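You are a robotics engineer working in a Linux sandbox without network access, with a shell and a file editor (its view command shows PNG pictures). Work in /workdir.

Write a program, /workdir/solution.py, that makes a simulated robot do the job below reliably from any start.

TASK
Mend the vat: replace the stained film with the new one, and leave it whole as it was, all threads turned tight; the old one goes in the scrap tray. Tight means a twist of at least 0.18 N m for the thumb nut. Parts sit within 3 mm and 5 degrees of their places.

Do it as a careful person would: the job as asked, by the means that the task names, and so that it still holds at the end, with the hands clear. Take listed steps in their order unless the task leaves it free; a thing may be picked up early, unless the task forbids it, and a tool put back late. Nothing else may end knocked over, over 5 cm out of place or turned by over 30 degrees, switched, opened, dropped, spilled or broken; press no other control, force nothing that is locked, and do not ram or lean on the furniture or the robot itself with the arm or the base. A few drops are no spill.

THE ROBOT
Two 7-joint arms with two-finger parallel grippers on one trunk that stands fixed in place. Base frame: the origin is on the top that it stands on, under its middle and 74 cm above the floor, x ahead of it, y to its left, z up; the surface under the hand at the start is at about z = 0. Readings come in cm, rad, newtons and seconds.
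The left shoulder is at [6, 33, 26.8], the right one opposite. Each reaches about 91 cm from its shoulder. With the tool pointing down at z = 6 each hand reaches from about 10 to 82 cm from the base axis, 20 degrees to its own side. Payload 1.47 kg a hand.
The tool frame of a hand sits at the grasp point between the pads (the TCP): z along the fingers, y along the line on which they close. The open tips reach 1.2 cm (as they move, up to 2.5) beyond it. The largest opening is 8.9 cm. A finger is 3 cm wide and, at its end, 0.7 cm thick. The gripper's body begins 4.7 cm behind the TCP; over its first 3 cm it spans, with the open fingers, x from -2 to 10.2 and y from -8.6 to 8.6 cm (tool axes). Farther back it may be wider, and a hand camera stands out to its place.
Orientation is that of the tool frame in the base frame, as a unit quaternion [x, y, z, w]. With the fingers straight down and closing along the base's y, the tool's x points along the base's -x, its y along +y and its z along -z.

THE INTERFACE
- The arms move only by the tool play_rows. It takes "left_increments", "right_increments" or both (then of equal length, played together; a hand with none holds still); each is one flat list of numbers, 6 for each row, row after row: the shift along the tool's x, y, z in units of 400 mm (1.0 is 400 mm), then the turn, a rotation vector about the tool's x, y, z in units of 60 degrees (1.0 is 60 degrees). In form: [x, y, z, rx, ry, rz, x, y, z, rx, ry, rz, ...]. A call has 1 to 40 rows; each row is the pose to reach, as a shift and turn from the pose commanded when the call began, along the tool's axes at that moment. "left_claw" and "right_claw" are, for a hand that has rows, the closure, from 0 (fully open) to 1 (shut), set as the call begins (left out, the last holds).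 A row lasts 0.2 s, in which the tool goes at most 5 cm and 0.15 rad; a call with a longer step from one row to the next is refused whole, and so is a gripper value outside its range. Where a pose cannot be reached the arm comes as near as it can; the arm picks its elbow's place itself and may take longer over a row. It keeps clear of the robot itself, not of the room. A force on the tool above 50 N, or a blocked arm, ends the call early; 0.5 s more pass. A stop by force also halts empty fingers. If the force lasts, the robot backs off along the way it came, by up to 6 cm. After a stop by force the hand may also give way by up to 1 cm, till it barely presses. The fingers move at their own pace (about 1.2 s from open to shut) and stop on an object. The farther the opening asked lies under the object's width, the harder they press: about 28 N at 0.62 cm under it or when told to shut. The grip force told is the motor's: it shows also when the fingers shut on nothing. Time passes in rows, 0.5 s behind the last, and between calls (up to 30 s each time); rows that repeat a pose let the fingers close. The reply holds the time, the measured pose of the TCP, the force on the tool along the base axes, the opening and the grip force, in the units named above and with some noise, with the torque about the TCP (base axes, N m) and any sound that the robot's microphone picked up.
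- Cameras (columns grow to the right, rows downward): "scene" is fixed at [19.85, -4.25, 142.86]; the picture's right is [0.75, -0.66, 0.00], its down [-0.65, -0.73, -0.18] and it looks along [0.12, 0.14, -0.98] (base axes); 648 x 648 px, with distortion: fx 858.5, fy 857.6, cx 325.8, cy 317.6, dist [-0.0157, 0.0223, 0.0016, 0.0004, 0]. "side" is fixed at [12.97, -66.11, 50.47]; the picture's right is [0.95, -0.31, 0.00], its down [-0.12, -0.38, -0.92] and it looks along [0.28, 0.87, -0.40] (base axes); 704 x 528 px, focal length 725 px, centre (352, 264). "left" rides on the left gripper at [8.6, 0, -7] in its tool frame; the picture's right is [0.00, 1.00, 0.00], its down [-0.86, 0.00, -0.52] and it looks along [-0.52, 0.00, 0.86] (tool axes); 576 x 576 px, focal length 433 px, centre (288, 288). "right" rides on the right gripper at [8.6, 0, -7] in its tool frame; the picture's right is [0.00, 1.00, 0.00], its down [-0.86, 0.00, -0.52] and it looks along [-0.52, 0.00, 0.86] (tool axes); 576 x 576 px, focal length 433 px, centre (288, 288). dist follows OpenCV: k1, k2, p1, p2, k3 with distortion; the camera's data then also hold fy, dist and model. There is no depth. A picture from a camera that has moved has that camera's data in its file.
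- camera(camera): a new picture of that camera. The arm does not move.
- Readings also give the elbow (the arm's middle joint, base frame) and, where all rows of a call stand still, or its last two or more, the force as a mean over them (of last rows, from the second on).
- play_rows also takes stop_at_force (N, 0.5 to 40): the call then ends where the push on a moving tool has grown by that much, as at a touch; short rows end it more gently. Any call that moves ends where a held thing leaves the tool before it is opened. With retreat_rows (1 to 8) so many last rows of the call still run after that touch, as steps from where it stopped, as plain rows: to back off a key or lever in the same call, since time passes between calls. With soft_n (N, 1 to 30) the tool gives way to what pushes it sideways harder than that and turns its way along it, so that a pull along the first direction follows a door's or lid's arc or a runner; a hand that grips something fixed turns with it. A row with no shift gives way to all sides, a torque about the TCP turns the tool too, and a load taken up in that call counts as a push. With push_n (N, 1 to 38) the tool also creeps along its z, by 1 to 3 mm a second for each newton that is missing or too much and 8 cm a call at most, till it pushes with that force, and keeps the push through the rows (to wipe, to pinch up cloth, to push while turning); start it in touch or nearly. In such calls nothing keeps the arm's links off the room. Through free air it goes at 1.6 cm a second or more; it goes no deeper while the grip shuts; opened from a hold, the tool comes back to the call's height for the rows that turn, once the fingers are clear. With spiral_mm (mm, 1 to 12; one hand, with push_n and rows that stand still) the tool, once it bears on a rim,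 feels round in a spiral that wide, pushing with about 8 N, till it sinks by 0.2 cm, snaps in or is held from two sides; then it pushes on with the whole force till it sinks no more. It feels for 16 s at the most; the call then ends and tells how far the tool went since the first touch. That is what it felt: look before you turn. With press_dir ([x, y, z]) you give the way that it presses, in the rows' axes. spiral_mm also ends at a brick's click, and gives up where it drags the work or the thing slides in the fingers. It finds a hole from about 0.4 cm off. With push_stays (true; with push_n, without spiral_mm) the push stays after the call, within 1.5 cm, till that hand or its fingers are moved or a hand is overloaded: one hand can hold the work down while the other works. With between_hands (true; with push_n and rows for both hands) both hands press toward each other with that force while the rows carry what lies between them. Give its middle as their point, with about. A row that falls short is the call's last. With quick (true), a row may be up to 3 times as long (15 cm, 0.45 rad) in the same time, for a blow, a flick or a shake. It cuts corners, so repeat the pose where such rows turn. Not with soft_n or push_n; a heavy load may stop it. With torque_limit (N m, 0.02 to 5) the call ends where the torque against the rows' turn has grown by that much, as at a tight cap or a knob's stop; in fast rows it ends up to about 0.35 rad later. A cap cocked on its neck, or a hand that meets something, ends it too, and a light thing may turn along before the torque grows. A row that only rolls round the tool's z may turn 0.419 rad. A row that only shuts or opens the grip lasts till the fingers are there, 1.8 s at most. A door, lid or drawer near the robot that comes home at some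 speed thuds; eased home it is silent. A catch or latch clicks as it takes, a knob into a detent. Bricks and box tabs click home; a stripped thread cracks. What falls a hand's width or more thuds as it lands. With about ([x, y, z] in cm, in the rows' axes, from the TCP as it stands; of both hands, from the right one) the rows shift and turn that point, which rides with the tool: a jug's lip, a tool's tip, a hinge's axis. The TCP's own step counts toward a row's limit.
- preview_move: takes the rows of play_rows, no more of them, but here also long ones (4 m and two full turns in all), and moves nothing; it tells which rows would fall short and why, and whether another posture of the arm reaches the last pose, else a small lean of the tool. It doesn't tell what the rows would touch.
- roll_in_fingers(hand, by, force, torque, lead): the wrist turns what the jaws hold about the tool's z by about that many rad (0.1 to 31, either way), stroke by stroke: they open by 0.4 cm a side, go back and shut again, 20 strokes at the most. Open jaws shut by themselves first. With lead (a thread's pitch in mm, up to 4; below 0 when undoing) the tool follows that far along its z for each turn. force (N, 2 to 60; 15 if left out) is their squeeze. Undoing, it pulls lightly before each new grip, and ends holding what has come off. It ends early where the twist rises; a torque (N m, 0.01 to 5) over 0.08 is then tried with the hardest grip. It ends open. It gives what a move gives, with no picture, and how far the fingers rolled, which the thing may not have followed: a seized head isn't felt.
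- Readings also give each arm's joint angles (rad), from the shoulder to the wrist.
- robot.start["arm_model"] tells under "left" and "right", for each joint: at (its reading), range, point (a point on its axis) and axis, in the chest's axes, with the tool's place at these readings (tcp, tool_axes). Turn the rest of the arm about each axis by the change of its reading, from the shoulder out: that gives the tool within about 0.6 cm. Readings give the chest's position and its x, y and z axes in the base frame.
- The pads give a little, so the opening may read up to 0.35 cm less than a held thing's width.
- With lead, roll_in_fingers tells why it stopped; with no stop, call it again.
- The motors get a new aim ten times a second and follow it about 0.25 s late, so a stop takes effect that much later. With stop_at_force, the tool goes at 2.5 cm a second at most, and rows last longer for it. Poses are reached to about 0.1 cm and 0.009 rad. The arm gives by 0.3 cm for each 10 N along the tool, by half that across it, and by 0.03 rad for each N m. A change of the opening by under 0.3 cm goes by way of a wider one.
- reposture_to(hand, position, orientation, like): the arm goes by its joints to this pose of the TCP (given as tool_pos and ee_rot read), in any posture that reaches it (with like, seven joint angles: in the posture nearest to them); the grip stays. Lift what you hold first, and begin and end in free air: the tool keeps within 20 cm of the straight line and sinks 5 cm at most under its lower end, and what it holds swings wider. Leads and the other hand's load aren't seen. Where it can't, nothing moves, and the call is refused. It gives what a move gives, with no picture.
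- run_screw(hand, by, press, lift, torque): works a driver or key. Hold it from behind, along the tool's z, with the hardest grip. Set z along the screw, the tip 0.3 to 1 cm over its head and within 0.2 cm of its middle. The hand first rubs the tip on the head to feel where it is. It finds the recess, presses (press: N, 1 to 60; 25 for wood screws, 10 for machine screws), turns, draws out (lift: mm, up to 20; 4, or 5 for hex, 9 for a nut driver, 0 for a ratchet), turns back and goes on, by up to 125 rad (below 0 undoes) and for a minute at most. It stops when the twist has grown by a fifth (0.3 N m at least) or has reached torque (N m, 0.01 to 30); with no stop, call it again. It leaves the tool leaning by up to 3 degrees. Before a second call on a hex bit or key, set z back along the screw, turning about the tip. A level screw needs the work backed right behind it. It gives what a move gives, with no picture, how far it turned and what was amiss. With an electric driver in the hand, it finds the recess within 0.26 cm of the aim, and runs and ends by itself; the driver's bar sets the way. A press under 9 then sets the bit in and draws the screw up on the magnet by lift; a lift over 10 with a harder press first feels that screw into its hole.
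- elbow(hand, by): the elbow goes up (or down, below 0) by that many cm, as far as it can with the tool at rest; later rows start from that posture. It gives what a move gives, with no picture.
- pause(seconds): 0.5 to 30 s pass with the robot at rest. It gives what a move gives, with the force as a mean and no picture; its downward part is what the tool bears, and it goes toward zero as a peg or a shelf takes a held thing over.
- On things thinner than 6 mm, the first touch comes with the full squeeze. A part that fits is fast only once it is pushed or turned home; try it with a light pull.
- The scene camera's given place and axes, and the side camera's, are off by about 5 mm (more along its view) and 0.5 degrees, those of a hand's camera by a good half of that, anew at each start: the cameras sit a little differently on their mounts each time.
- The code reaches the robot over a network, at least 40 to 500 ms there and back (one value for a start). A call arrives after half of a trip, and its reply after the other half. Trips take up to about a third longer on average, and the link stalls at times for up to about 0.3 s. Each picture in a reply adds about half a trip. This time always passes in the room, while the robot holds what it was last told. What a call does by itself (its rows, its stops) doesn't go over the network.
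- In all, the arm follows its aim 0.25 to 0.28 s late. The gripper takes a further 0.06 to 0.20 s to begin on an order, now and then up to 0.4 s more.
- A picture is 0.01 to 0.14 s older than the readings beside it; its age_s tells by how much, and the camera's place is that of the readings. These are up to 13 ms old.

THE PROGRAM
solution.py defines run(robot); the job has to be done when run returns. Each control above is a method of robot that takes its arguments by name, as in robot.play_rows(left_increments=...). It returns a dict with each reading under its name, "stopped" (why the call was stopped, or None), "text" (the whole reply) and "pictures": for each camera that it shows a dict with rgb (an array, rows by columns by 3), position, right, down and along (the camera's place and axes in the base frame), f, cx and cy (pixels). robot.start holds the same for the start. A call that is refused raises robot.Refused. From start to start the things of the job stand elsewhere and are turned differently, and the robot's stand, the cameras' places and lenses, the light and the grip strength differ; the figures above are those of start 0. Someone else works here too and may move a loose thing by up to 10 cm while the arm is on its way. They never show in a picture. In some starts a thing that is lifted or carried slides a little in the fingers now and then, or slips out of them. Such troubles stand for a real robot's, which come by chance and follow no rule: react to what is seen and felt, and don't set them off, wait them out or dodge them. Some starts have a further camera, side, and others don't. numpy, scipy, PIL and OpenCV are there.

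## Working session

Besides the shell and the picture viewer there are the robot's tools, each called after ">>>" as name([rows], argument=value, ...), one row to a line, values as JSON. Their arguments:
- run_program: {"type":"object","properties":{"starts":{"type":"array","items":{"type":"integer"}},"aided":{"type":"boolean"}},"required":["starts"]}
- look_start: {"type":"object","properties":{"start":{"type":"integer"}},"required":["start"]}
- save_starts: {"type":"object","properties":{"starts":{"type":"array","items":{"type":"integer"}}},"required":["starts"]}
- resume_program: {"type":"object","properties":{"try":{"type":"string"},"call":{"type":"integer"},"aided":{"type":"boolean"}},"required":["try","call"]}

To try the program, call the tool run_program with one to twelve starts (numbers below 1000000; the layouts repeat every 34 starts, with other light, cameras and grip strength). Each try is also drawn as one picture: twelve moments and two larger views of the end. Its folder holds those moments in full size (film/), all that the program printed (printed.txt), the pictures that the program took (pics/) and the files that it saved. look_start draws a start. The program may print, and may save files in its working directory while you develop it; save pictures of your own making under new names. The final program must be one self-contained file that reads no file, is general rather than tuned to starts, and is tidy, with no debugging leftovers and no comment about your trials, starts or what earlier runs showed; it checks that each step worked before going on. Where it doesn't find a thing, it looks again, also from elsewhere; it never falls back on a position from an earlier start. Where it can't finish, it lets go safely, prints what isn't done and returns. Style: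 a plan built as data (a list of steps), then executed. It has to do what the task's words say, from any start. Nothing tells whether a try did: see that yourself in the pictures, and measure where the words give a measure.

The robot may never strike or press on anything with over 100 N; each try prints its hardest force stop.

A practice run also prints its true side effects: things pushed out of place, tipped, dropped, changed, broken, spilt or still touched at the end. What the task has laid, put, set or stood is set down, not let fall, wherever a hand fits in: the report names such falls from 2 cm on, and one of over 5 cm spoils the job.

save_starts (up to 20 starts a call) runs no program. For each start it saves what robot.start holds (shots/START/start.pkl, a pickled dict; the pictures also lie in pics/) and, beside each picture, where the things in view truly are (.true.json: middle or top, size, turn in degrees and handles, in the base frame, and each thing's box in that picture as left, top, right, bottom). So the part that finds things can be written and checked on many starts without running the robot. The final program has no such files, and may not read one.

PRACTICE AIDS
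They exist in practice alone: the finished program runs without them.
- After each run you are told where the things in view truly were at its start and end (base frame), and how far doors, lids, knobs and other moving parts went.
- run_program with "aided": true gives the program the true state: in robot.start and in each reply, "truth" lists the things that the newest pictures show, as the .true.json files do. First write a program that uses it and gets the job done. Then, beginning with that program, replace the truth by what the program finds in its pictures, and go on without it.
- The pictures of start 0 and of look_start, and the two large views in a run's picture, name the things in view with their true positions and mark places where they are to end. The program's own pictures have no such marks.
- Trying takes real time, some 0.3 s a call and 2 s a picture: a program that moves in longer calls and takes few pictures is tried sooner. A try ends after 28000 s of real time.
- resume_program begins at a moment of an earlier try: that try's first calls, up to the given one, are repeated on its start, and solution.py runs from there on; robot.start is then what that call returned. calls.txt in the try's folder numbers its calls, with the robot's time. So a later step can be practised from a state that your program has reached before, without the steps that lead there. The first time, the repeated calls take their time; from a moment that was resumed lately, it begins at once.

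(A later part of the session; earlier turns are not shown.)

```bash
cd /workdir; cat src/e_motion.py src/d_room.py src/f_planning.py
```

```text
# ---------------------------------------------------------------- moving

SIDES = ("right", "left")
ROW_SHIFT, ROW_TURN, ROW_ROLL, ROWS_PER_CALL = 4.0, 0.13, 0.41, 23
ROW_UNITS = np.array([40, 40, 40, np.pi / 3, np.pi / 3, np.pi / 3])
WIDEST, WRIST_RANGE, FARTHEST = 8.9, 2.5, 68.0
CAMERA_PLACE, CAMERA_SLANT = np.array([8.6, 0, -7.0]), 0.545

# Upright parts of the robot as rounded boxes: x, y, half length, half width, rounding, top.
TRUNK = [(0, 0, 0, 0, 5.1, 8.0), (-2, 0, 9.1, 1.9, 1.0, 11.2), (-5, 0, 5, 0, 1.8, 99)]
OWN_SHOULDER_RADIUS, OTHER_SHOULDER_RADIUS = 6.5, 11.0


class Trouble(Exception):
    """A move or a step has not worked out."""


def side_of(tool):
    """The bearing from the tool's axis toward the hand camera."""
    return bearing(tool[:3, 1]) + np.pi / 2


def straight(A, B, stride=ROW_SHIFT):
    """Poses one row apart that lead from A to B."""
    step = step_between(A, B)
    count = int(np.ceil(max(np.linalg.norm(step[:3]) / stride, np.linalg.norm(step[3:]) / ROW_TURN, 1e-6)))
    return [nudged(A, step * i / count) for i in range(1, count + 1)]


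def nearest_reach(tool):
    """The least distance from its shoulder at which a hand can point down at this height."""
    return float(np.interp(tool[2, 3], [2, 4, 8, 12], [21.3, 20.6, 19.1, 17.0]))


def rows_for(origin, poses):
    """The poses as increments from the origin; the turns run on beyond half a circle."""
    rows, last = [], np.zeros(3)
    for T in poses:
        step = inverse(origin) @ T
        turn = turn_of(step)
        other_way = turn * (1 - 2 * np.pi / max(np.linalg.norm(turn), 1e-9))
        last = min(turn, other_way, key=lambda option: np.linalg.norm(option - last))
        rows += (np.concatenate([step[:3, 3], last]) / ROW_UNITS).tolist()
    return rows


def viewpoint(target, side, distance, pitch):
    """The tool pose at which the hand camera looks at the target from this bearing and distance."""
    tool = pointing_down((0, 0, 0), side, pitch)
    along = np.array([-np.sin(CAMERA_SLANT), 0, np.cos(CAMERA_SLANT)])
    return shifted(tool, np.asarray(target, float) - apply(tool, CAMERA_PLACE + distance * along))


class Hand:
    """One arm with its gripper and camera. `readings` is shared by the hands and holds the newest reply."""

    def __init__(self, robot, readings, name):
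        self.robot, self.readings, self.name = robot, readings, name
        models = robot.start["arm_model"]
        shoulders = {side: np.add(models[side]["point"][0], readings["chest position"])[:2] for side in SIDES}
        self.base = np.array([*shoulders[name], 0])
        self.uprights = np.array(TRUNK + [(x, y, 0, 0, OWN_SHOULDER_RADIUS if side == name else OTHER_SHOULDER_RADIUS, 99)
                                          for side, (x, y) in shoulders.items()])
        self.sense = -np.sign(np.dot(models[name]["axis"][6], models[name]["tool_axes"][2]))
        self.mount = None
        self.load = None
        self.grip = None
        self.failures = []

    def reading(self, key):
        return self.readings[f"{self.name}_{key}"]

    @property
    def pose(self):
        return pose(self.reading("tool_pos"), Rotation.from_quat(self.reading("ee_rot")).as_rotvec())

    @property
    def opening(self):
        return self.reading("opening")

    @property
    def last_joint(self):
        """The last joint's angle, counted the way that bearings grow."""
        return self.sense * self.reading("joint angles")[6]

    def empty(self):
        """Whether the fingers have shut farther than their load would let them."""
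        return self.opening < held_width(self.load) - 0.45

    def distance(self, tool):
        return float(np.linalg.norm((tool[:3, 3] - self.base)[:2]))

    def wrist(self, tool, near=0.0):
        """How far the camera is turned from pointing away from the shoulder, which the last joint follows."""
        return near + wrap(side_of(tool) - bearing(tool[:3, 3] - self.base) - near)

    def hull(self, opening=None):
        """Points on the outside of the hand and of what it holds, in the tool frame."""
        points = hand_hull(self.opening if opening is None else opening)
        return points if self.load is None else np.vstack([points, apply(self.grip, SHAPES[self.load].hull)])

    def gap(self, points):
        """The least distance from each set of points to the robot's upright parts."""
        x, y, hx, hy, rounding, top = self.uprights.T
        px, py, pz = np.moveaxis(points[..., None], -2, 0)
        beside = np.hypot(np.maximum(np.abs(px - x) - hx, 0), np.maximum(np.abs(py - y) - hy, 0))
        return np.maximum(beside - rounding, pz - top).min(axis=(-1, -2))

    def in_reach(self, poses):
        """The share of the way through these poses that the arm can go, by the robot's own preview."""
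        poses = poses[::-(1 + len(poses) // 30)][::-1]
        try:
            reply = self.robot.preview_move(**{f"{self.name}_increments": rows_for(self.pose, poses)})
        except self.robot.Refused:
            return 0.0
        short = re.search(r"short: row (\d+)", reply["text"])
        note("preview", reply["text"][:300]) if short else None
        return (int(short.group(1)) - 1) / len(poses) if short else 1.0

    def call(self, control, **arguments):
        """Runs a control of the robot and returns why it stopped, or None."""
        try:
            self.readings.update(getattr(self.robot, control)(**arguments))
        except self.robot.Refused as refusal:
            raise Trouble(f"{control} was refused: {refusal}") from refusal
        return self.readings["stopped"]

    def rows(self, increments, opening=None, **options):
        if opening is not None:
            options[f"{self.name}_claw"] = float(np.clip(1 - opening / WIDEST, 0, 1))
        return self.call("play_rows", **{f"{self.name}_increments": increments}, **options)

    def play(self, poses, opening=None, **options):
        """Plays the poses as rows and returns why they were stopped, or None."""
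        origin = self.pose
        for first in range(0, len(poses), ROWS_PER_CALL):
            part = poses[first:first + ROWS_PER_CALL]
            stopped = self.rows(rows_for(origin, part), opening, **options)
            if stopped:
                return stopped
            origin = part[-1]
        return None

    def follow(self, poses, opening=None):
        """Goes through the poses in free air and makes sure that the hand arrives."""
        stopped = self.play(poses + poses[-1:], opening)
        miss = step_between(self.pose, poses[-1])
        if stopped or np.linalg.norm(miss[:3]) > 1.0 or np.linalg.norm(miss[3:]) > 0.06:
            raise Trouble(f"the {self.name} hand did not arrive: {stopped or 'it fell short'}")

    def move(self, goal, stride=ROW_SHIFT, opening=None):
        self.follow(straight(self.pose, goal, stride), opening)

    def settle(self, goal, tolerance=0.04, lever=8.0):
        """Repeats small moves until points within `lever` of the tool are this near to their places."""
        for _ in range(6):
            self.move(goal, stride=1.5)
            miss = step_between(self.pose, goal)
            if max(np.linalg.norm(miss[:2]), abs(miss[2]) / 2, lever * abs(miss[5])) < tolerance:
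                return

    def feel(self, goal, force, stride=0.15):
        """Goes slowly toward the goal and tells whether the hand met something on the way."""
        return self.play(straight(self.pose, goal, stride), stop_at_force=force) is not None

    def set_opening(self, opening):
        self.rows([0.0] * 6, opening)

    def roll(self, angle, opening, pitch=0.0, **options):
        """Sets the fingers, then turns about the tool's axis, clockwise if positive, following a thread."""
        count = int(abs(angle) / ROW_ROLL) + 1
        last = np.array([0, 0, pitch * angle / (2 * np.pi), 0, 0, angle]) / ROW_UNITS
        shares = [0, 0, *np.linspace(0, 1, count + 1)]
        return self.rows([float(value) for share in shares for value in share * last], opening, **options)

    def look(self):
        picture = self.robot.camera(camera=self.name)["pictures"][self.name]
        veils = [(self.pose @ self.grip, MEMBRANE[None])] if self.load == "new film" else []
        return View(picture, self.mount, self.pose, self.opening, veils)
# ---------------------------------------------------------------- what is where

FLOOR_LOW, FLOOR_HIGH, FLOOR_CELL = (-10, -76), (70, 76), 0.5
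FLOOR = grid(FLOOR_LOW, FLOOR_HIGH, FLOOR_CELL)


def on_floor(layer, points):
    """The values that a map of the table has under these points."""
    cells = np.round((points[..., :2] - FLOOR_LOW) / FLOOR_CELL).astype(int)
    cells = np.clip(cells, 0, np.array(layer.shape) - 1)
    return layer[cells[..., 0], cells[..., 1]]


def footprint(T, block, margin):
    """The cells of the table within the margin of a box at this pose."""
    outline = (apply(T, corners(block[None]))[:, :2] - FLOOR_LOW) / FLOOR_CELL
    outline = cv2.convexHull(np.round(outline[:, ::-1] * 16).astype(np.int32))
    cells = np.zeros(FLOOR.shape[:2], np.uint8)
    cv2.fillConvexPoly(cells, outline, 1, shift=4)
    cv2.polylines(cells, [outline], True, 1, max(1, int(2 * margin / FLOOR_CELL)), shift=4)
    return cells > 0


class Room:
    """The poses of the things at rest, the parts in the pile on the foot, and a map of the bare table."""

    def __init__(self):
        self.pile = ["foot", "stained film", "seal", "wall", *NUTS]
        self.poses = {}
        self.bare = np.zeros(FLOOR.shape[:2], bool)
        self.clutter = np.zeros(FLOOR.shape[:2])

    def unit(self, name):
        """The name under which a part is looked for: the pile goes by its foot."""
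        return "foot" if name in self.pile else name

    def shape(self, unit):
        return pile_shape(self.pile) if unit == "foot" else SHAPES[unit]

    def seat(self, name):
        return self.poses["foot"] @ pose(SEATS[name])

    def pose(self, name):
        return self.seat(name) if name in self.pile else self.poses[name]

    def resting(self, without=()):
        names = [name for name in SHAPES if self.unit(name) in self.poses]
        return [name for name in names if name not in without]

    def members(self, unit):
        return list(self.pile) if unit == "foot" else [unit]

    def solids(self, without=()):
        return [(self.pose(name), SHAPES[name].boxes) for name in self.resting(without)]

    def note(self, unit, T):
        """Records a pose. The things look the same after a half turn, so the nearer of the two is kept."""
        if unit in self.poses and abs(wrap(yaw_of(T) - yaw_of(self.poses[unit]))) > np.pi / 2:
            T = T @ HALF_TURN
        self.poses[unit] = T

    def take(self, name):
        if name in self.pile:
            self.pile.remove(name)
        self.poses.pop(name, None)

    def add_to_pile(self, name):
        self.poses.pop(name, None)
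        self.pile.append(name)

    def read_floor(self, views):
        """Maps the bare table. Whatever else is not a known thing is clutter that may rise away from its rim."""
        known = [(self.pose(name), SHAPES[name].bounds(1.3)[None]) for name in self.resting()]
        points = FLOOR.reshape(-1, 3)
        seen, busy = np.zeros_like(self.bare), np.zeros_like(self.bare)
        for view in views:
            plain = view.sample(cv2.erode(view.colours["table"], np.ones((5, 5))), view.project(FLOOR)) > 0.3
            fingers = [(tool, boxes + (0, 0, 0, 0.7, 0.7, 0.7)) for tool, boxes in view.fingers]
            seen |= view.visible(points, fingers).reshape(seen.shape)
            busy |= view.visible(points, known + fingers).reshape(seen.shape) & ~plain
        labels, _ = ndimage.label(seen & ~ndimage.binary_dilation(busy, iterations=2))
        table = np.isin(labels, [on_floor(labels, T[:3, 3]) for T in self.poses.values()]) & (labels > 0)
        self.bare = ndimage.binary_dilation(table, iterations=2)
        depth = ndimage.distance_transform_edt(~self.bare & (FLOOR[..., 0] > 14)) * FLOOR_CELL
        self.clutter = np.where(depth > 1, np.minimum(1.5 + 1.5 * depth, 20), 0)

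    def heights(self, margin, without=()):
        """For each cell of the table, the height of the tallest thing within the margin."""
        heights = ndimage.maximum_filter(self.clutter, 1 + 2 * int(margin / FLOOR_CELL))
        for name in self.resting(without):
            T, shape = self.pose(name), SHAPES[name]
            posts = [box((x - radius, -radius, low), (x + radius, radius, high)) for x, radius, low, high in shape.posts]
            for block in [*shape.boxes, *posts]:
                top = apply(T, corners(block[None]))[:, 2].max()
                heights = np.maximum(heights, top * footprint(T, block, margin))
        return heights

    def spare_room(self, booked, without=()):
        """For each cell of the table, the distance to the nearest place that is not bare or is booked."""
        free = self.bare.copy()
        for name, T in [*booked.items(), *((name, self.pose(name)) for name in self.resting(without))]:
            free &= ~footprint(T, SHAPES[name].bounds(0), 0)
        return ndimage.distance_transform_edt(free) * FLOOR_CELL
# ---------------------------------------------------------------- choosing grips, places and ways

NUT_OPENING = 4.0
SIDE_MARGIN, TOP_MARGIN, CARRY_HEIGHT, EMPTY_HEIGHT = 1.5, 1.2, 4.0, 9.0
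STOPOVERS = [(x, y, share) for x in (22, 30, 38) for y in range(-40, 41, 10) for share in (0, 0.5, 1)]


def open_width(name):
    return held_width(name) + 1.4


def like_poses(name, T):
    """The poses in which the thing takes up the same place as at T."""
    count = 16 if name in NUTS else 2
    return [T @ flat(0, 0, 0, 2 * np.pi * i / count) for i in range(count)]


def grasps(name):
    """Tool poses in the thing's frame: on a nut's knob, or on a long bar with an ear in the camera's view."""
    width = held_width(name)
    if name in NUTS:
        tips = [(0, 0, KNOB_FOOT - 0.1)]
    else:
        z = max(SHAPES[name].top - 2.2, 0.27 if "film" in name else 0.2)
        offsets = (1.8, 3.2, 4.4) if name == "new film" else (1.8, 0.0)
        tips = [(x, side * (WINDOW[1] + width / 2), z) for x in offsets for side in (1, -1)]
    return [T @ pointing_down(np.add(tip, tip_reach(width) * UP), 0)
            for T in like_poses(name, np.eye(4)) for tip in tips]


def overlap(heights, points):
    """How far each set of points reaches down into what stands on the table."""
    return (on_floor(heights, points) - points[..., 2]).max(axis=-1)


def strain(hand, tool, hull, heights):
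    """How awkward a pose is for the hand; infinite where it will not do."""
    distance, wrist = hand.distance(tool), abs(hand.wrist(tool))
    if not nearest_reach(tool) <= distance <= FARTHEST or wrist > WRIST_RANGE:
        return np.inf
    points = apply(tool, hull)
    gap = hand.gap(points)
    if gap < 0.5:
        return np.inf
    excess = np.array([24 - distance, distance - 55, wrist - 1.8, 2.5 - gap, overlap(heights, points)])
    failed = sum(np.exp(-(np.linalg.norm((tool - T)[:2, 3]) / 3) ** 2 - (wrap(side_of(tool) - side_of(T)) / 0.6) ** 2)
                 for T in hand.failures)
    return np.maximum(excess, 0) @ (2, 1, 8, 8, 30) + 100 * failed


def free_sweep(hand, position, heights):
    """The widest range of wrist angles through which the hand can turn at this position."""
    angles = np.arange(-2.9, 2.91, 0.05)
    hull = hand_hull(NUT_OPENING)
    points = np.array([apply(pointing_down(position, bearing(position - hand.base) + a), hull) for a in angles])
    labels, count = ndimage.label((hand.gap(points) > 0.8) & (overlap(heights, points) < 0))
    runs = [angles[labels == label] for label in range(1, count + 1)]
    widest = max(runs, key=len, default=np.zeros(1))
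    return widest[0], widest[-1]


def free_spots(room, name, near, booked):
    """Places on the bare table for the thing, those close to `near` and snug among the others first."""
    shape, margin = SHAPES[name], 2.8 if name in NUTS else 2.0
    spare = room.spare_room(booked, without=[name])
    middles = grid((10, -60), (50, 60), 1.0).reshape(-1, 3)
    middles = middles[on_floor(spare, middles) > shape.half[1] + margin]
    outline = np.vstack([rectangle(*(shape.half * k), 0, 0)[::3, :3] for k in (0.5, 1)])
    ranked = []
    for yaw in [0.0] if name in NUTS else np.radians(np.arange(0, 180, 10)):
        clear = on_floor(spare, middles[:, None] + apply(flat(0, 0, 0, yaw), outline))
        cost = np.linalg.norm(middles - near, axis=1) + 3 * clear.mean(axis=1) - 6 * np.minimum(clear.min(axis=1), 3.5)
        ranked += [(cost[i], *middles[i], yaw) for i in np.flatnonzero(clear.min(axis=1) >= margin)]
    given = np.zeros((0, 3))
    for _, x, y, z, yaw in sorted(ranked):
        if not np.any((np.hypot(*(given[:, :2] - (x, y)).T) < 3) & (np.abs(wrap(given[:, 2] - yaw, np.pi)) < 0.4)):
            given = np.vstack([given, (x, y, yaw)])
            yield flat(x, y, z, yaw)


def trace(hand, goal, stopover):
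    """Poses from the hand's own to the goal, by way of a stopover (x, y, share of the turn) if one is given."""
    start = hand.pose
    turn = (hand.wrist(goal) - hand.wrist(start, hand.last_joint)
            + wrap(bearing(goal[:3, 3] - hand.base) - bearing(start[:3, 3] - hand.base)))
    first, last = [inverse(pointing_down(T[:3, 3], side_of(T))) @ T for T in (start, goal)]
    lean = step_between(first, last)
    marks = [np.array([*start[:3, 3], 0]), np.array([*goal[:3, 3], 1])]
    if stopover:
        marks.insert(1, np.array([*stopover[:2], (start[2, 3] + goal[2, 3]) / 2, stopover[2]]))
    samples = marks[:1]
    for a, b in zip(marks, marks[1:]):
        swing = (b[3] - a[3]) * np.hypot(turn, np.linalg.norm(lean))
        count = int(max(np.linalg.norm((b - a)[:3]) / ROW_SHIFT * 1.15, swing / ROW_TURN * 1.02)) + 1
        samples += list(np.linspace(a, b, count + 1)[1:])
    return [pointing_down(at[:3], side_of(start) + at[3] * turn) @ nudged(first, at[3] * lean) for at in samples]


def clear_way(hand, poses, hull, heights):
    """The poses raised above everything in the way, a load no higher than need be, and the cost of that way."""
    z = np.array([T[2, 3] for T in poses])
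    need = z + overlap(heights, np.array([apply(T, hull) for T in poses]))
    if hand.load:
        need[[0, -1]] = np.maximum(need, z)[[0, -1]]
    apart = np.abs(np.subtract.outer(*[np.arange(len(z))] * 2))
    safe = (need - 1.5 * np.maximum(apart - 1, 0)).max(axis=1)
    safe = safe if hand.load else np.maximum(safe, z)
    poses = [at_height(T, height) for T, height in zip(poses, safe)]
    gaps = hand.gap(np.array([apply(T, hull) for T in poses]))
    distances = np.array([hand.distance(T) for T in poses])
    wrists = np.unwrap([hand.wrist(T, hand.last_joint) for T in poses])
    faults = np.maximum(0, [min(2.5, gaps[0], gaps[-1]) - 0.2 - gaps.min(),
                            min(21, distances[0], distances[-1]) - 0.5 - distances.min(),
                            5 * (np.abs(wrists).max() - max(WRIST_RANGE, abs(wrists[0])) - 0.1),
                            0.2 * (safe.max() - max(z.max(), 14) - 3)])
    if gaps.min() < min(0.3, gaps[0] - 0.1, gaps[-1] - 0.1):
        faults[0] = np.inf
    return poses, faults.sum()


def travel(hand, room, goal, opening=None):
    """Takes the hand and its load to the goal, clear of the things and of the robot itself."""
    opening = None if hand.load else opening
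    hull = hand.hull(max(hand.opening, opening or 0))
    heights = np.maximum(room.heights(SIDE_MARGIN) + TOP_MARGIN, CARRY_HEIGHT if hand.load else EMPTY_HEIGHT)

    def ways():
        direct = clear_way(hand, trace(hand, goal, None), hull, heights)
        if direct[1] == 0:
            yield direct[0]
        detours = [clear_way(hand, trace(hand, goal, stopover), hull, heights) for stopover in STOPOVERS]
        ranked = sorted(detours + [direct] if direct[1] > 0 else detours, key=lambda way: len(way[0]) + 20 * way[1])
        yield from [way for way, fault in ranked[:9:3] if fault < np.inf]

    for way in ways():
        marks = [hand.pose, *way[int(way[0][2, 3] < hand.pose[2, 3] + 0.3):], goal]
        poses = [T for a, b in zip(marks, marks[1:]) for T in straight(a, b)]
        if hand.in_reach(poses) == 1:
            return hand.follow(poses, opening)
    hand.failures.append(goal)
    raise Trouble(f"there is no clear way for the {hand.name} hand")


def crowding(hands, T):
    """By how much the nuts of a vat at this pose are too near to the robot for a hand to turn them."""
    nuts = apply(T, [SEATS[name] for name in NUTS])[:, :2]
    limits = [(hand.base[:2], 20.0) for hand in hands] + [(np.zeros(2), 14.5)]
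    return max(limit - np.linalg.norm(nuts - centre, axis=1).min() for centre, limit in limits)


def roomy_places(hands, room):
    """Poses that the vat can be moved to and worked on at, the best first."""
    start, spare = room.poses["foot"], room.spare_room({}, without=room.pile)
    outline = SHAPES["foot"].hull
    ranked = []
    for x, y, turn in itertools.product(range(-8, 15), range(-14, 15), np.radians(range(-45, 46, 15))):
        step = np.array([x, y, 0, 0, 0, turn])
        goal = nudged(start, step)
        crowded = crowding(hands, goal)
        clear = on_floor(spare, apply(goal, outline)).min() if crowded < -0.5 else 0
        if clear >= 1.5:
            on_way = on_floor(spare, np.vstack([apply(nudged(start, k * step), outline) for k in (0.25, 0.5, 0.75)]))
            cost = np.hypot(x, y) + 10 * abs(turn) + 3 * max(crowded + 3, 0) + 3 * max(3.5 - clear, 0)
            ranked.append((cost + 200 * np.mean(on_way < 0.6), goal))
    return [goal for _, goal in sorted(ranked, key=lambda place: place[0])]
```

```bash
cd /workdir; cat src/c_vision.py; cat dbg.py
```

```text
# ---------------------------------------------------------------- seeing

Fit = namedtuple("Fit", "pose matched seen coloured")


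def colour_masks(rgb):
    """For each colour of the things, and for the bare table, how well each pixel shows it, from 0 to 1."""
    image = cv2.GaussianBlur(rgb.astype(np.float32), (0, 0), 0.8)
    pixels = image[::4, ::4].reshape(-1, 3)
    plain = pixels[(np.ptp(pixels, axis=1) < 0.3 * pixels.max(axis=1)) & (pixels.min(axis=1) > 60)]
    table = np.median(plain if len(plain) > 200 else pixels, axis=0) + 1
    r, g, b = np.moveaxis(image / table, 2, 0)
    level = np.maximum(np.maximum(r, g), b)
    scale = level + 0.08

    def ramp(value, low, high):
        return np.clip((value - low) / (high - low), 0, 1)

    chroma = (level - np.minimum(np.minimum(r, g), b)) / scale
    warm = ramp(g / (r + 1e-3), 0.5, 0.62) * ramp((g - b) / scale, 0.04, 0.1) * ramp((r - g) / scale, 0.02, 0.06)
    soft = cv2.GaussianBlur(np.log(level + 0.1), (0, 0), 1.2)
    slope = np.hypot(*np.gradient(soft))
    return {
        "table": ramp(-slope, -0.022, -0.012) * ramp(-chroma, -0.12, -0.08) * ramp(level, 0.45, 0.55),
        "blue": ramp((b - r) / scale, 0.15, 0.3) * ramp((b - g) / scale, 0.06, 0.14),
        "red": ramp((r - np.maximum(g, b)) / scale, 0.25, 0.42),
        "green": ramp((g - np.maximum(r, b)) / scale, 0.08, 0.18),
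        "brown": warm * ramp(chroma, 0.12, 0.2),
        "brass": warm * ramp((g - b) / scale, 0.25, 0.4),
        "black": ramp(-level, -0.68, -0.55) * ramp(-chroma, -0.32, -0.2),
        "grey": ramp(level, 0.35, 0.5) * ramp(-chroma, -0.22, -0.14),
    }


class View:
    """One picture, with the pose of its camera and of the fingers. Veils let edges through, but not colours."""

    def __init__(self, picture, mount=None, tool=None, opening=None, veils=()):
        self.rgb = np.asarray(picture["rgb"])[:, :, :3]
        self.image = cv2.GaussianBlur(self.rgb.astype(np.float32), (0, 0), 0.7)
        axes = np.column_stack([picture[key] for key in ("right", "down", "along")])
        self.given = pose(picture["position"], Rotation.from_matrix(axes).as_rotvec())
        self.camera = self.given if mount is None else self.given @ mount
        self.focal = np.array([picture["f"], picture.get("fy", picture["f"])], float)
        self.centre = np.array([picture["cx"], picture["cy"]], float) - 0.5
        self.dist = np.array(picture.get("dist", np.zeros(5)), float)
        self.veils = veils
        self.fingers = [] if tool is None else [(tool, finger_boxes(opening))]
        self.colours = colour_masks(self.rgb)

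    @property
    def eye(self):
        return self.camera[:3, 3]

    def project(self, points):
        """Pixels of these points; those behind the camera or far beside it go far out of the picture."""
        local = apply(inverse(self.camera), points)
        xy = local[..., :2] / np.maximum(local[..., 2:], 1e-3)
        x, y = np.moveaxis(np.clip(xy, -1.5, 1.5), -1, 0)
        k1, k2, p1, p2, k3 = self.dist
        r2 = x * x + y * y
        gain = 1 + r2 * (k1 + r2 * (k2 + r2 * k3))
        bent = np.stack([x * gain + 2 * p1 * x * y + p2 * (r2 + 2 * x * x),
                         y * gain + p1 * (r2 + 2 * y * y) + 2 * p2 * x * y], axis=-1)
        return np.where(((r2 < 2) & (local[..., 2] > 1))[..., None], bent * self.focal + self.centre, -1e4)

    def inside(self, pixels, border=4):
        size = np.array(self.rgb.shape[1::-1])
        return np.all((pixels > border) & (pixels < size - 1 - border), axis=-1)

    def visible(self, points, solids=()):
        """Which points lie in the picture and behind none of the solids, given as (pose, boxes)."""
        clear = self.inside(self.project(points))
        for T, boxes in itertools.chain(solids, self.fingers):
            back = inverse(T)
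            eye = apply(back, self.eye)
            ray = apply(back, points[clear]) - eye
            ray = np.where(np.abs(ray) < 1e-9, 1e-9, ray)[:, None]
            middle, half = boxes[:, :3] - eye, boxes[:, 3:] - np.minimum(boxes[:, 3:] / 2, 0.06)
            a, b = (middle - half) / ray, (middle + half) / ray
            enter, leave = np.minimum(a, b).max(axis=2), np.maximum(a, b).min(axis=2)
            clear[clear] = ~np.any((enter < leave) & (enter < 1) & (leave > 0), axis=1)
        return clear

    def sample(self, image, pixels):
        pixels = pixels.astype(np.float32)
        return cv2.remap(image, pixels[..., 0], pixels[..., 1], cv2.INTER_LINEAR)

    def shades(self, colour, points, solids=()):
        """How well each of the visible ones among these points shows the colour."""
        points = points[self.visible(points, [*solids, *self.veils])]
        return self.sample(self.colours[colour], self.project(points)[None])[0] if len(points) else np.zeros(0)

    def match_edges(self, shape, T, solids, reach):
        """For the visible edge points: the point, its normal in the picture, the distance in pixels
        to the nearest picture edge within reach, and the strength of that edge (0 where there is none)."""
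        edges = shape.outline(apply(inverse(T), self.eye))
        points, directions = apply(T, edges[:, :3]), edges[:, 3:] @ T[:3, :3].T
        shown = self.visible(points, [(T, shape.boxes), *solids])
        points, directions = points[shown], directions[shown]
        if not len(points):
            return points, np.zeros((0, 2)), np.zeros(0), np.zeros(0)
        pixels = self.project(points)
        along = self.project(points + 0.01 * directions) - pixels
        along /= np.linalg.norm(along, axis=1, keepdims=True) + 1e-12
        normals = along[:, ::-1] * (1, -1)
        steps = np.arange(-reach - 1, reach + 1.01, 0.5)
        across = pixels[:, None] + steps[None, :, None] * normals[:, None]
        profile = sum(self.sample(self.image, across + k * along[:, None]) for k in (-1.5, 0, 1.5)) / 3
        slope = np.linalg.norm(profile[:, 2:] - profile[:, :-2], axis=2)
        left, here, right = slope[:, :-2], slope[:, 1:-1], slope[:, 2:]
        steps = steps[2:-2]
        peaks = (here >= left) & (here > right) & (here > 4)
        appeal = peaks * np.minimum(here, 40) * np.exp(-0.5 * (steps / (0.6 * reach)) ** 2)
        rows, best = np.arange(len(points)), appeal.argmax(axis=1)
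        left, here, right = left[rows, best], here[rows, best], right[rows, best]
        offsets = steps[best] + 0.25 * (left - right) / np.minimum(left - 2 * here + right, -1e-6)
        found = peaks[rows, best]
        return points, normals, np.where(found, offsets, 0), found * np.minimum(here / 25, 1)

    def edge_rows(self, shape, T, solids, reach):
        """Weighted least-squares rows that tie the thing's pose (columns 0 to 5) and the camera's
        mount (columns 6 to 11) to the picture's edges (column 12)."""
        points, normals, offsets, strength = self.match_edges(shape, T, solids, reach)
        local = apply(inverse(self.camera), points)
        pull = normals * self.focal / local[:, 2:]
        pull = np.column_stack([pull, -np.sum(pull * local[:, :2], axis=1) / local[:, 2]])
        in_base = pull @ self.camera[:3, :3].T
        rows = np.hstack([in_base, np.cross(points - T[:3, 3], in_base), -pull, -np.cross(local, pull),
                          offsets[:, None]])
        weights = strength / (1 + (offsets / (0.3 * reach)) ** 2)
        return rows * np.sqrt(weights)[:, None]


LYING = np.array([3, 3, 1e-3, 1e-4, 1e-4, 0.3])
LOOSE = np.array([3, 3, 1.0, 0.15, 0.15, 0.3])
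MOUNT_SPREAD = np.array([0.3, 0.3, 0.4, 0.006, 0.006, 0.006])
REACHES = (10, 8, 6, 4, 3, 2, 2, 2)


def nudged(T, step):
    """The pose shifted by step[:3] and turned about its own origin by step[3:]."""
    return pose(T[:3, 3] + step[:3], step[3:]) @ pose(-T[:3, 3]) @ T


def step_between(A, B):
    """The step that nudges pose A to pose B."""
    return np.concatenate([B[:3, 3] - A[:3, 3], turn_of(B @ inverse(A))])


def judge(views, shape, T, solids):
    """The share of the visible edges that the pictures show, their number, and how well the colours show."""
    matches = [view.match_edges(shape, T, solids, 2) for view in views]
    good = np.concatenate([(strength > 0) & (np.abs(offsets) < 1.2) for _, _, offsets, strength in matches])
    solids = [(T, shape.boxes), *solids]
    shades = np.concatenate([view.shades(colour, apply(T, points), solids)
                             for colour, points in shape.skins for view in views])
    return Fit(T, good.sum() / (len(good) + 5), len(good), shades.sum() / (len(shades) + 1))


def fit_shape(views, shape, guess, solids=(), spread=LYING, reaches=REACHES, axes=np.eye(3)):
    """The pose near the guess at which the shape's edges lie on those of the pictures.
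    `spread` tells how far each shift and turn, along `axes`, may be expected to be from the guess."""
    T = guess
    prior = np.kron(np.eye(2), axes.T) / np.asarray(spread)[:, None]
    for reach in reaches:
        rows = np.vstack([view.edge_rows(shape, T, solids, reach) for view in views])
        A = np.vstack([rows[:, :6], prior])
        b = np.concatenate([rows[:, 12], -prior @ step_between(guess, T)])
        T = nudged(T, np.linalg.lstsq(A, b, rcond=None)[0])
    return judge(views, shape, T, solids)


def fit_mount(views, shape, poses):
    """How the hand camera sits on its mount, and the pose of a shape that stood still on the table.
    `poses` tells where each of the views shows the shape if the camera sits as given."""
    T, mount = at_height(levelled(poses[0]), 0), np.zeros(6)
    start, prior = T, np.diag(1 / np.concatenate([[3, 3, 0.1, 1e-3, 1e-3, 0.3], MOUNT_SPREAD]))
    for reach in (3, 6, 4, 3, 2, 2, 2):
        blocks = [view.edge_rows(shape, seen, (), reach) for view, seen in zip(views, poses)]
        for rows, seen in zip(blocks, poses):
            rows[:, 12] += rows[:, :6] @ step_between(T, seen)
        rows = np.vstack(blocks)
        so_far = np.concatenate([step_between(start, T), mount])
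        step = np.linalg.lstsq(np.vstack([rows[:, :12], prior]), np.concatenate([rows[:, 12], -prior @ so_far]),
                               rcond=None)[0]
        T, mount = nudged(T, step[:6]), mount + step[6:]
        poses = [T] * len(views)
        for view in views:
            view.camera = view.given @ pose(mount[:3], mount[3:])
    return pose(mount[:3], mount[3:]), T


def grid(low, high, cell):
    """Points on the table, indexed by x and y."""
    x, y = np.meshgrid(np.arange(low[0], high[0], cell), np.arange(low[1], high[1], cell), indexing="ij")
    return np.stack([x, y, 0 * x], axis=-1)


def gather(layer, offsets, weights, border):
    """For each cell of a padded layer, the weighted mean of the layer at these offsets from it."""
    rows, columns = np.array(layer.shape) - 2 * border
    total = np.zeros((rows, columns), np.float32)
    for (i, j), weight in zip(np.round(offsets[:, :2]).astype(int) + border, weights / len(offsets)):
        cv2.scaleAdd(layer[i:i + rows, j:j + columns], float(weight), total, total)
    return total


def propose(view, shape, z, solids, count=3, cell=0.25):
    """Level poses at height z for which the picture shows something like the shape's top face."""
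    coarse = grid((-4, -76), (68, 76), 4 * cell) + (z + shape.top) * UP
    shown = view.visible(coarse.reshape(-1, 3), solids).reshape(coarse.shape[:2])
    if shown.sum() < 20:
        return []
    i, j, rows, columns = cv2.boundingRect(shown.T.astype(np.uint8))
    shown = np.kron(shown[i:i + rows, j:j + columns], np.ones((4, 4)))
    points = coarse[i, j] + grid((0, 0), np.array(shown.shape) * cell, cell)
    pixels = view.project(points)
    border = int(np.linalg.norm(shape.half) / cell) + 5

    def layer(values):
        return np.pad(cv2.GaussianBlur((values * shown).astype(np.float32), (0, 0), 0.8), border)

    gx, gy = np.gradient(view.sample(view.image, pixels), axis=(0, 1))
    xx, xy, yy = [np.sum(a * b, axis=2) for a, b in ((gx, gx), (gx, gy), (gy, gy))]
    weight = view.inside(pixels) / (xx + yy + 60)
    cosine, sine = layer((xx - yy) * weight), layer(2 * xy * weight)
    skins = [(layer(view.sample(view.colours[colour], pixels)), skin[::1 + len(skin) // 30])
             for colour, skin in shape.skins if abs(skin[0, 2] - shape.top) < 0.1]
    face = shape.edges[(np.abs(shape.edges[:, 2] - shape.top) < 0.1) & (shape.edges[:, 5] == 0)]
    face = face[::1 + len(face) // 90]
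    yaws = np.radians(np.arange(0, 180, 3)) if shape.half[0] > shape.half[1] else [0.0]
    scores = []
    for yaw in yaws:
        turn = flat(0, 0, 0, yaw)
        edge, twice = apply(turn, face[:, :3]) / cell, 2 * (yaw + np.arctan2(face[:, 4], face[:, 3]))
        score = gather(cosine, edge, -np.cos(twice), border) + gather(sine, edge, -np.sin(twice), border)
        for shades, skin in skins:
            score *= gather(shades, apply(turn, skin) / cell, np.ones(len(skin)), border) + 0.05
        scores.append(score)
    best, which = np.max(scores, axis=0), np.argmax(scores, axis=0)
    found, least = [], max(0.01, 0.5 * best.max())
    while len(found) < count and best.max() > least:
        at = np.unravel_index(best.argmax(), best.shape)
        found.append(flat(*points[at][:2], z, yaws[which[at]]))
        best[np.linalg.norm(points - points[at], axis=2) < 0.7] = 0
    return found


def merit(fit, shape):
    """How surely a fit shows the shape, from 0 to 1."""
    return fit.matched * fit.coloured * min(1.0, fit.seen / (0.2 * len(shape.edges)))


def search(views, shape, heights, solids=(), spread=LYING, allowed=lambda T: True):
    """The best fit of the shape at any allowed pose in one of the pictures, or None."""
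    fits = [fit_shape([view], shape, guess, solids, spread)
            for view in views for z in heights for guess in propose(view, shape, z, solids) if allowed(guess)]
    return max(fits, key=lambda fit: merit(fit, shape) + 0.2 * fit.seen / len(shape.edges), default=None)
# ---- development only
import pickle as _pk
_N = [0]
_LOG = open('log.txt', 'w')
def _fmt(w):
    if isinstance(w, Fit): return '%s m%.2f n%d c%.2f' % (_fmt(w.pose), w.matched, w.seen, w.coloured)
    if isinstance(w, dict): return '{' + ', '.join(k + ' ' + _fmt(v) for k, v in w.items()) + '}'
    if isinstance(w, np.ndarray) and w.shape == (4, 4): return '<%.2f %.2f %.2f y%.1f t%.1f>' % (*w[:3, 3], np.degrees(yaw_of(w)), np.degrees(tilt_of(w)))
    if isinstance(w, np.ndarray) and w.shape == (6,): return '(%.2f %.2f %.2f | %.2f %.2f %.2f)' % (*w[:3], *np.degrees(w[3:]))
    if isinstance(w, (np.ndarray, list, tuple)): return str(np.round(np.array(w, float), 3).tolist())
    if isinstance(w, float): return '%.2f' % w
    return str(w)
def note(*words):
    _LOG.write(' '.join(_fmt(w) for w in words) + '\n'); _LOG.flush()
def _dlook(self):
    r = self.robot.camera(camera=self.name); pic = r["pictures"][self.name]
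    _N[0] += 1
    tr = r.get('truth')
    _pk.dump(dict(pic=pic, p=self.reading('tool_pos'), q=self.reading('ee_rot'), op=self.opening, truth=tr, mount=self.mount, hand=self.name, load=self.load, grip=self.grip, poses=dict(_J[0].room.poses) if _J else None, pile=list(_J[0].room.pile) if _J else None), open('%02d_%s.pkl' % (_N[0], self.name), 'wb'))
    note('  [pic %d %s]' % (_N[0], self.name), '' if not tr else '; '.join('%s %s y%d%s' % (t['name'].replace('vat ', '').replace(' frame', '').replace('thumb ', '').replace(' film', '').replace('scrap ', ''), ' '.join('%.1f' % c for c in t['centre'][:2] + t['foot_top_z'][:1]), t['yaw'], ' t%d' % t['tilt'] if t['tilt'] else '') for t in tr if 'centre' in t and t['name'] in ('vat foot', 'thumb nut', 'vat wall', 'seal frame', 'stained film', 'new film', 'scrap tray')))
    return View(pic, self.mount, self.pose, self.opening, [(self.pose @ self.grip, MEMBRANE[None])] if self.load == "new film" else [])
Hand.look = _dlook
_J = []
_init = Job.__init__
def _dinit(self, robot): _init(self, robot); _J.append(self)
Job.__init__ = _dinit
_call = Hand.call
def _dcall(self, control, **a):
    s = _call(self, control, **a); r = self.readings; n = self.name; T = self.pose
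    opts = ' '.join('%s=%s' % (k.replace(n + '_', '').replace('stop_at_', ''), round(v, 2) if isinstance(v, float) else v) for k, v in a.items() if not k.endswith('increments') and k not in ('hand', 'orientation', 'like'))
    snd = [l for l in r['text'].split('\n') if not l.startswith(('left_', 'right_', 'chest', 't:', 'stopped', 'left joints', 'right joints'))]
    note('    %6.1f %s %s%d %s p %s psi %.2f tilt %.1f F %s T %s op %.2f/%d J %s %s %s' % (r['t'], n[0], control[:4], len(a.get(n + '_increments', [])) // 6, opts, r[n + '_tool_pos'], np.degrees(wrap(side_of(T))), 180 - np.degrees(tilt_of(T)), r[n + '_ft_force'], r[n + '_torque'], self.opening, r[n + '_gripper_force'], np.round(r[n + '_joint angles'], 1)[[0, 2, 6]].tolist(), 'STOP ' + s if s else '', snd or ''))
    return s
Hand.call = _dcall
```

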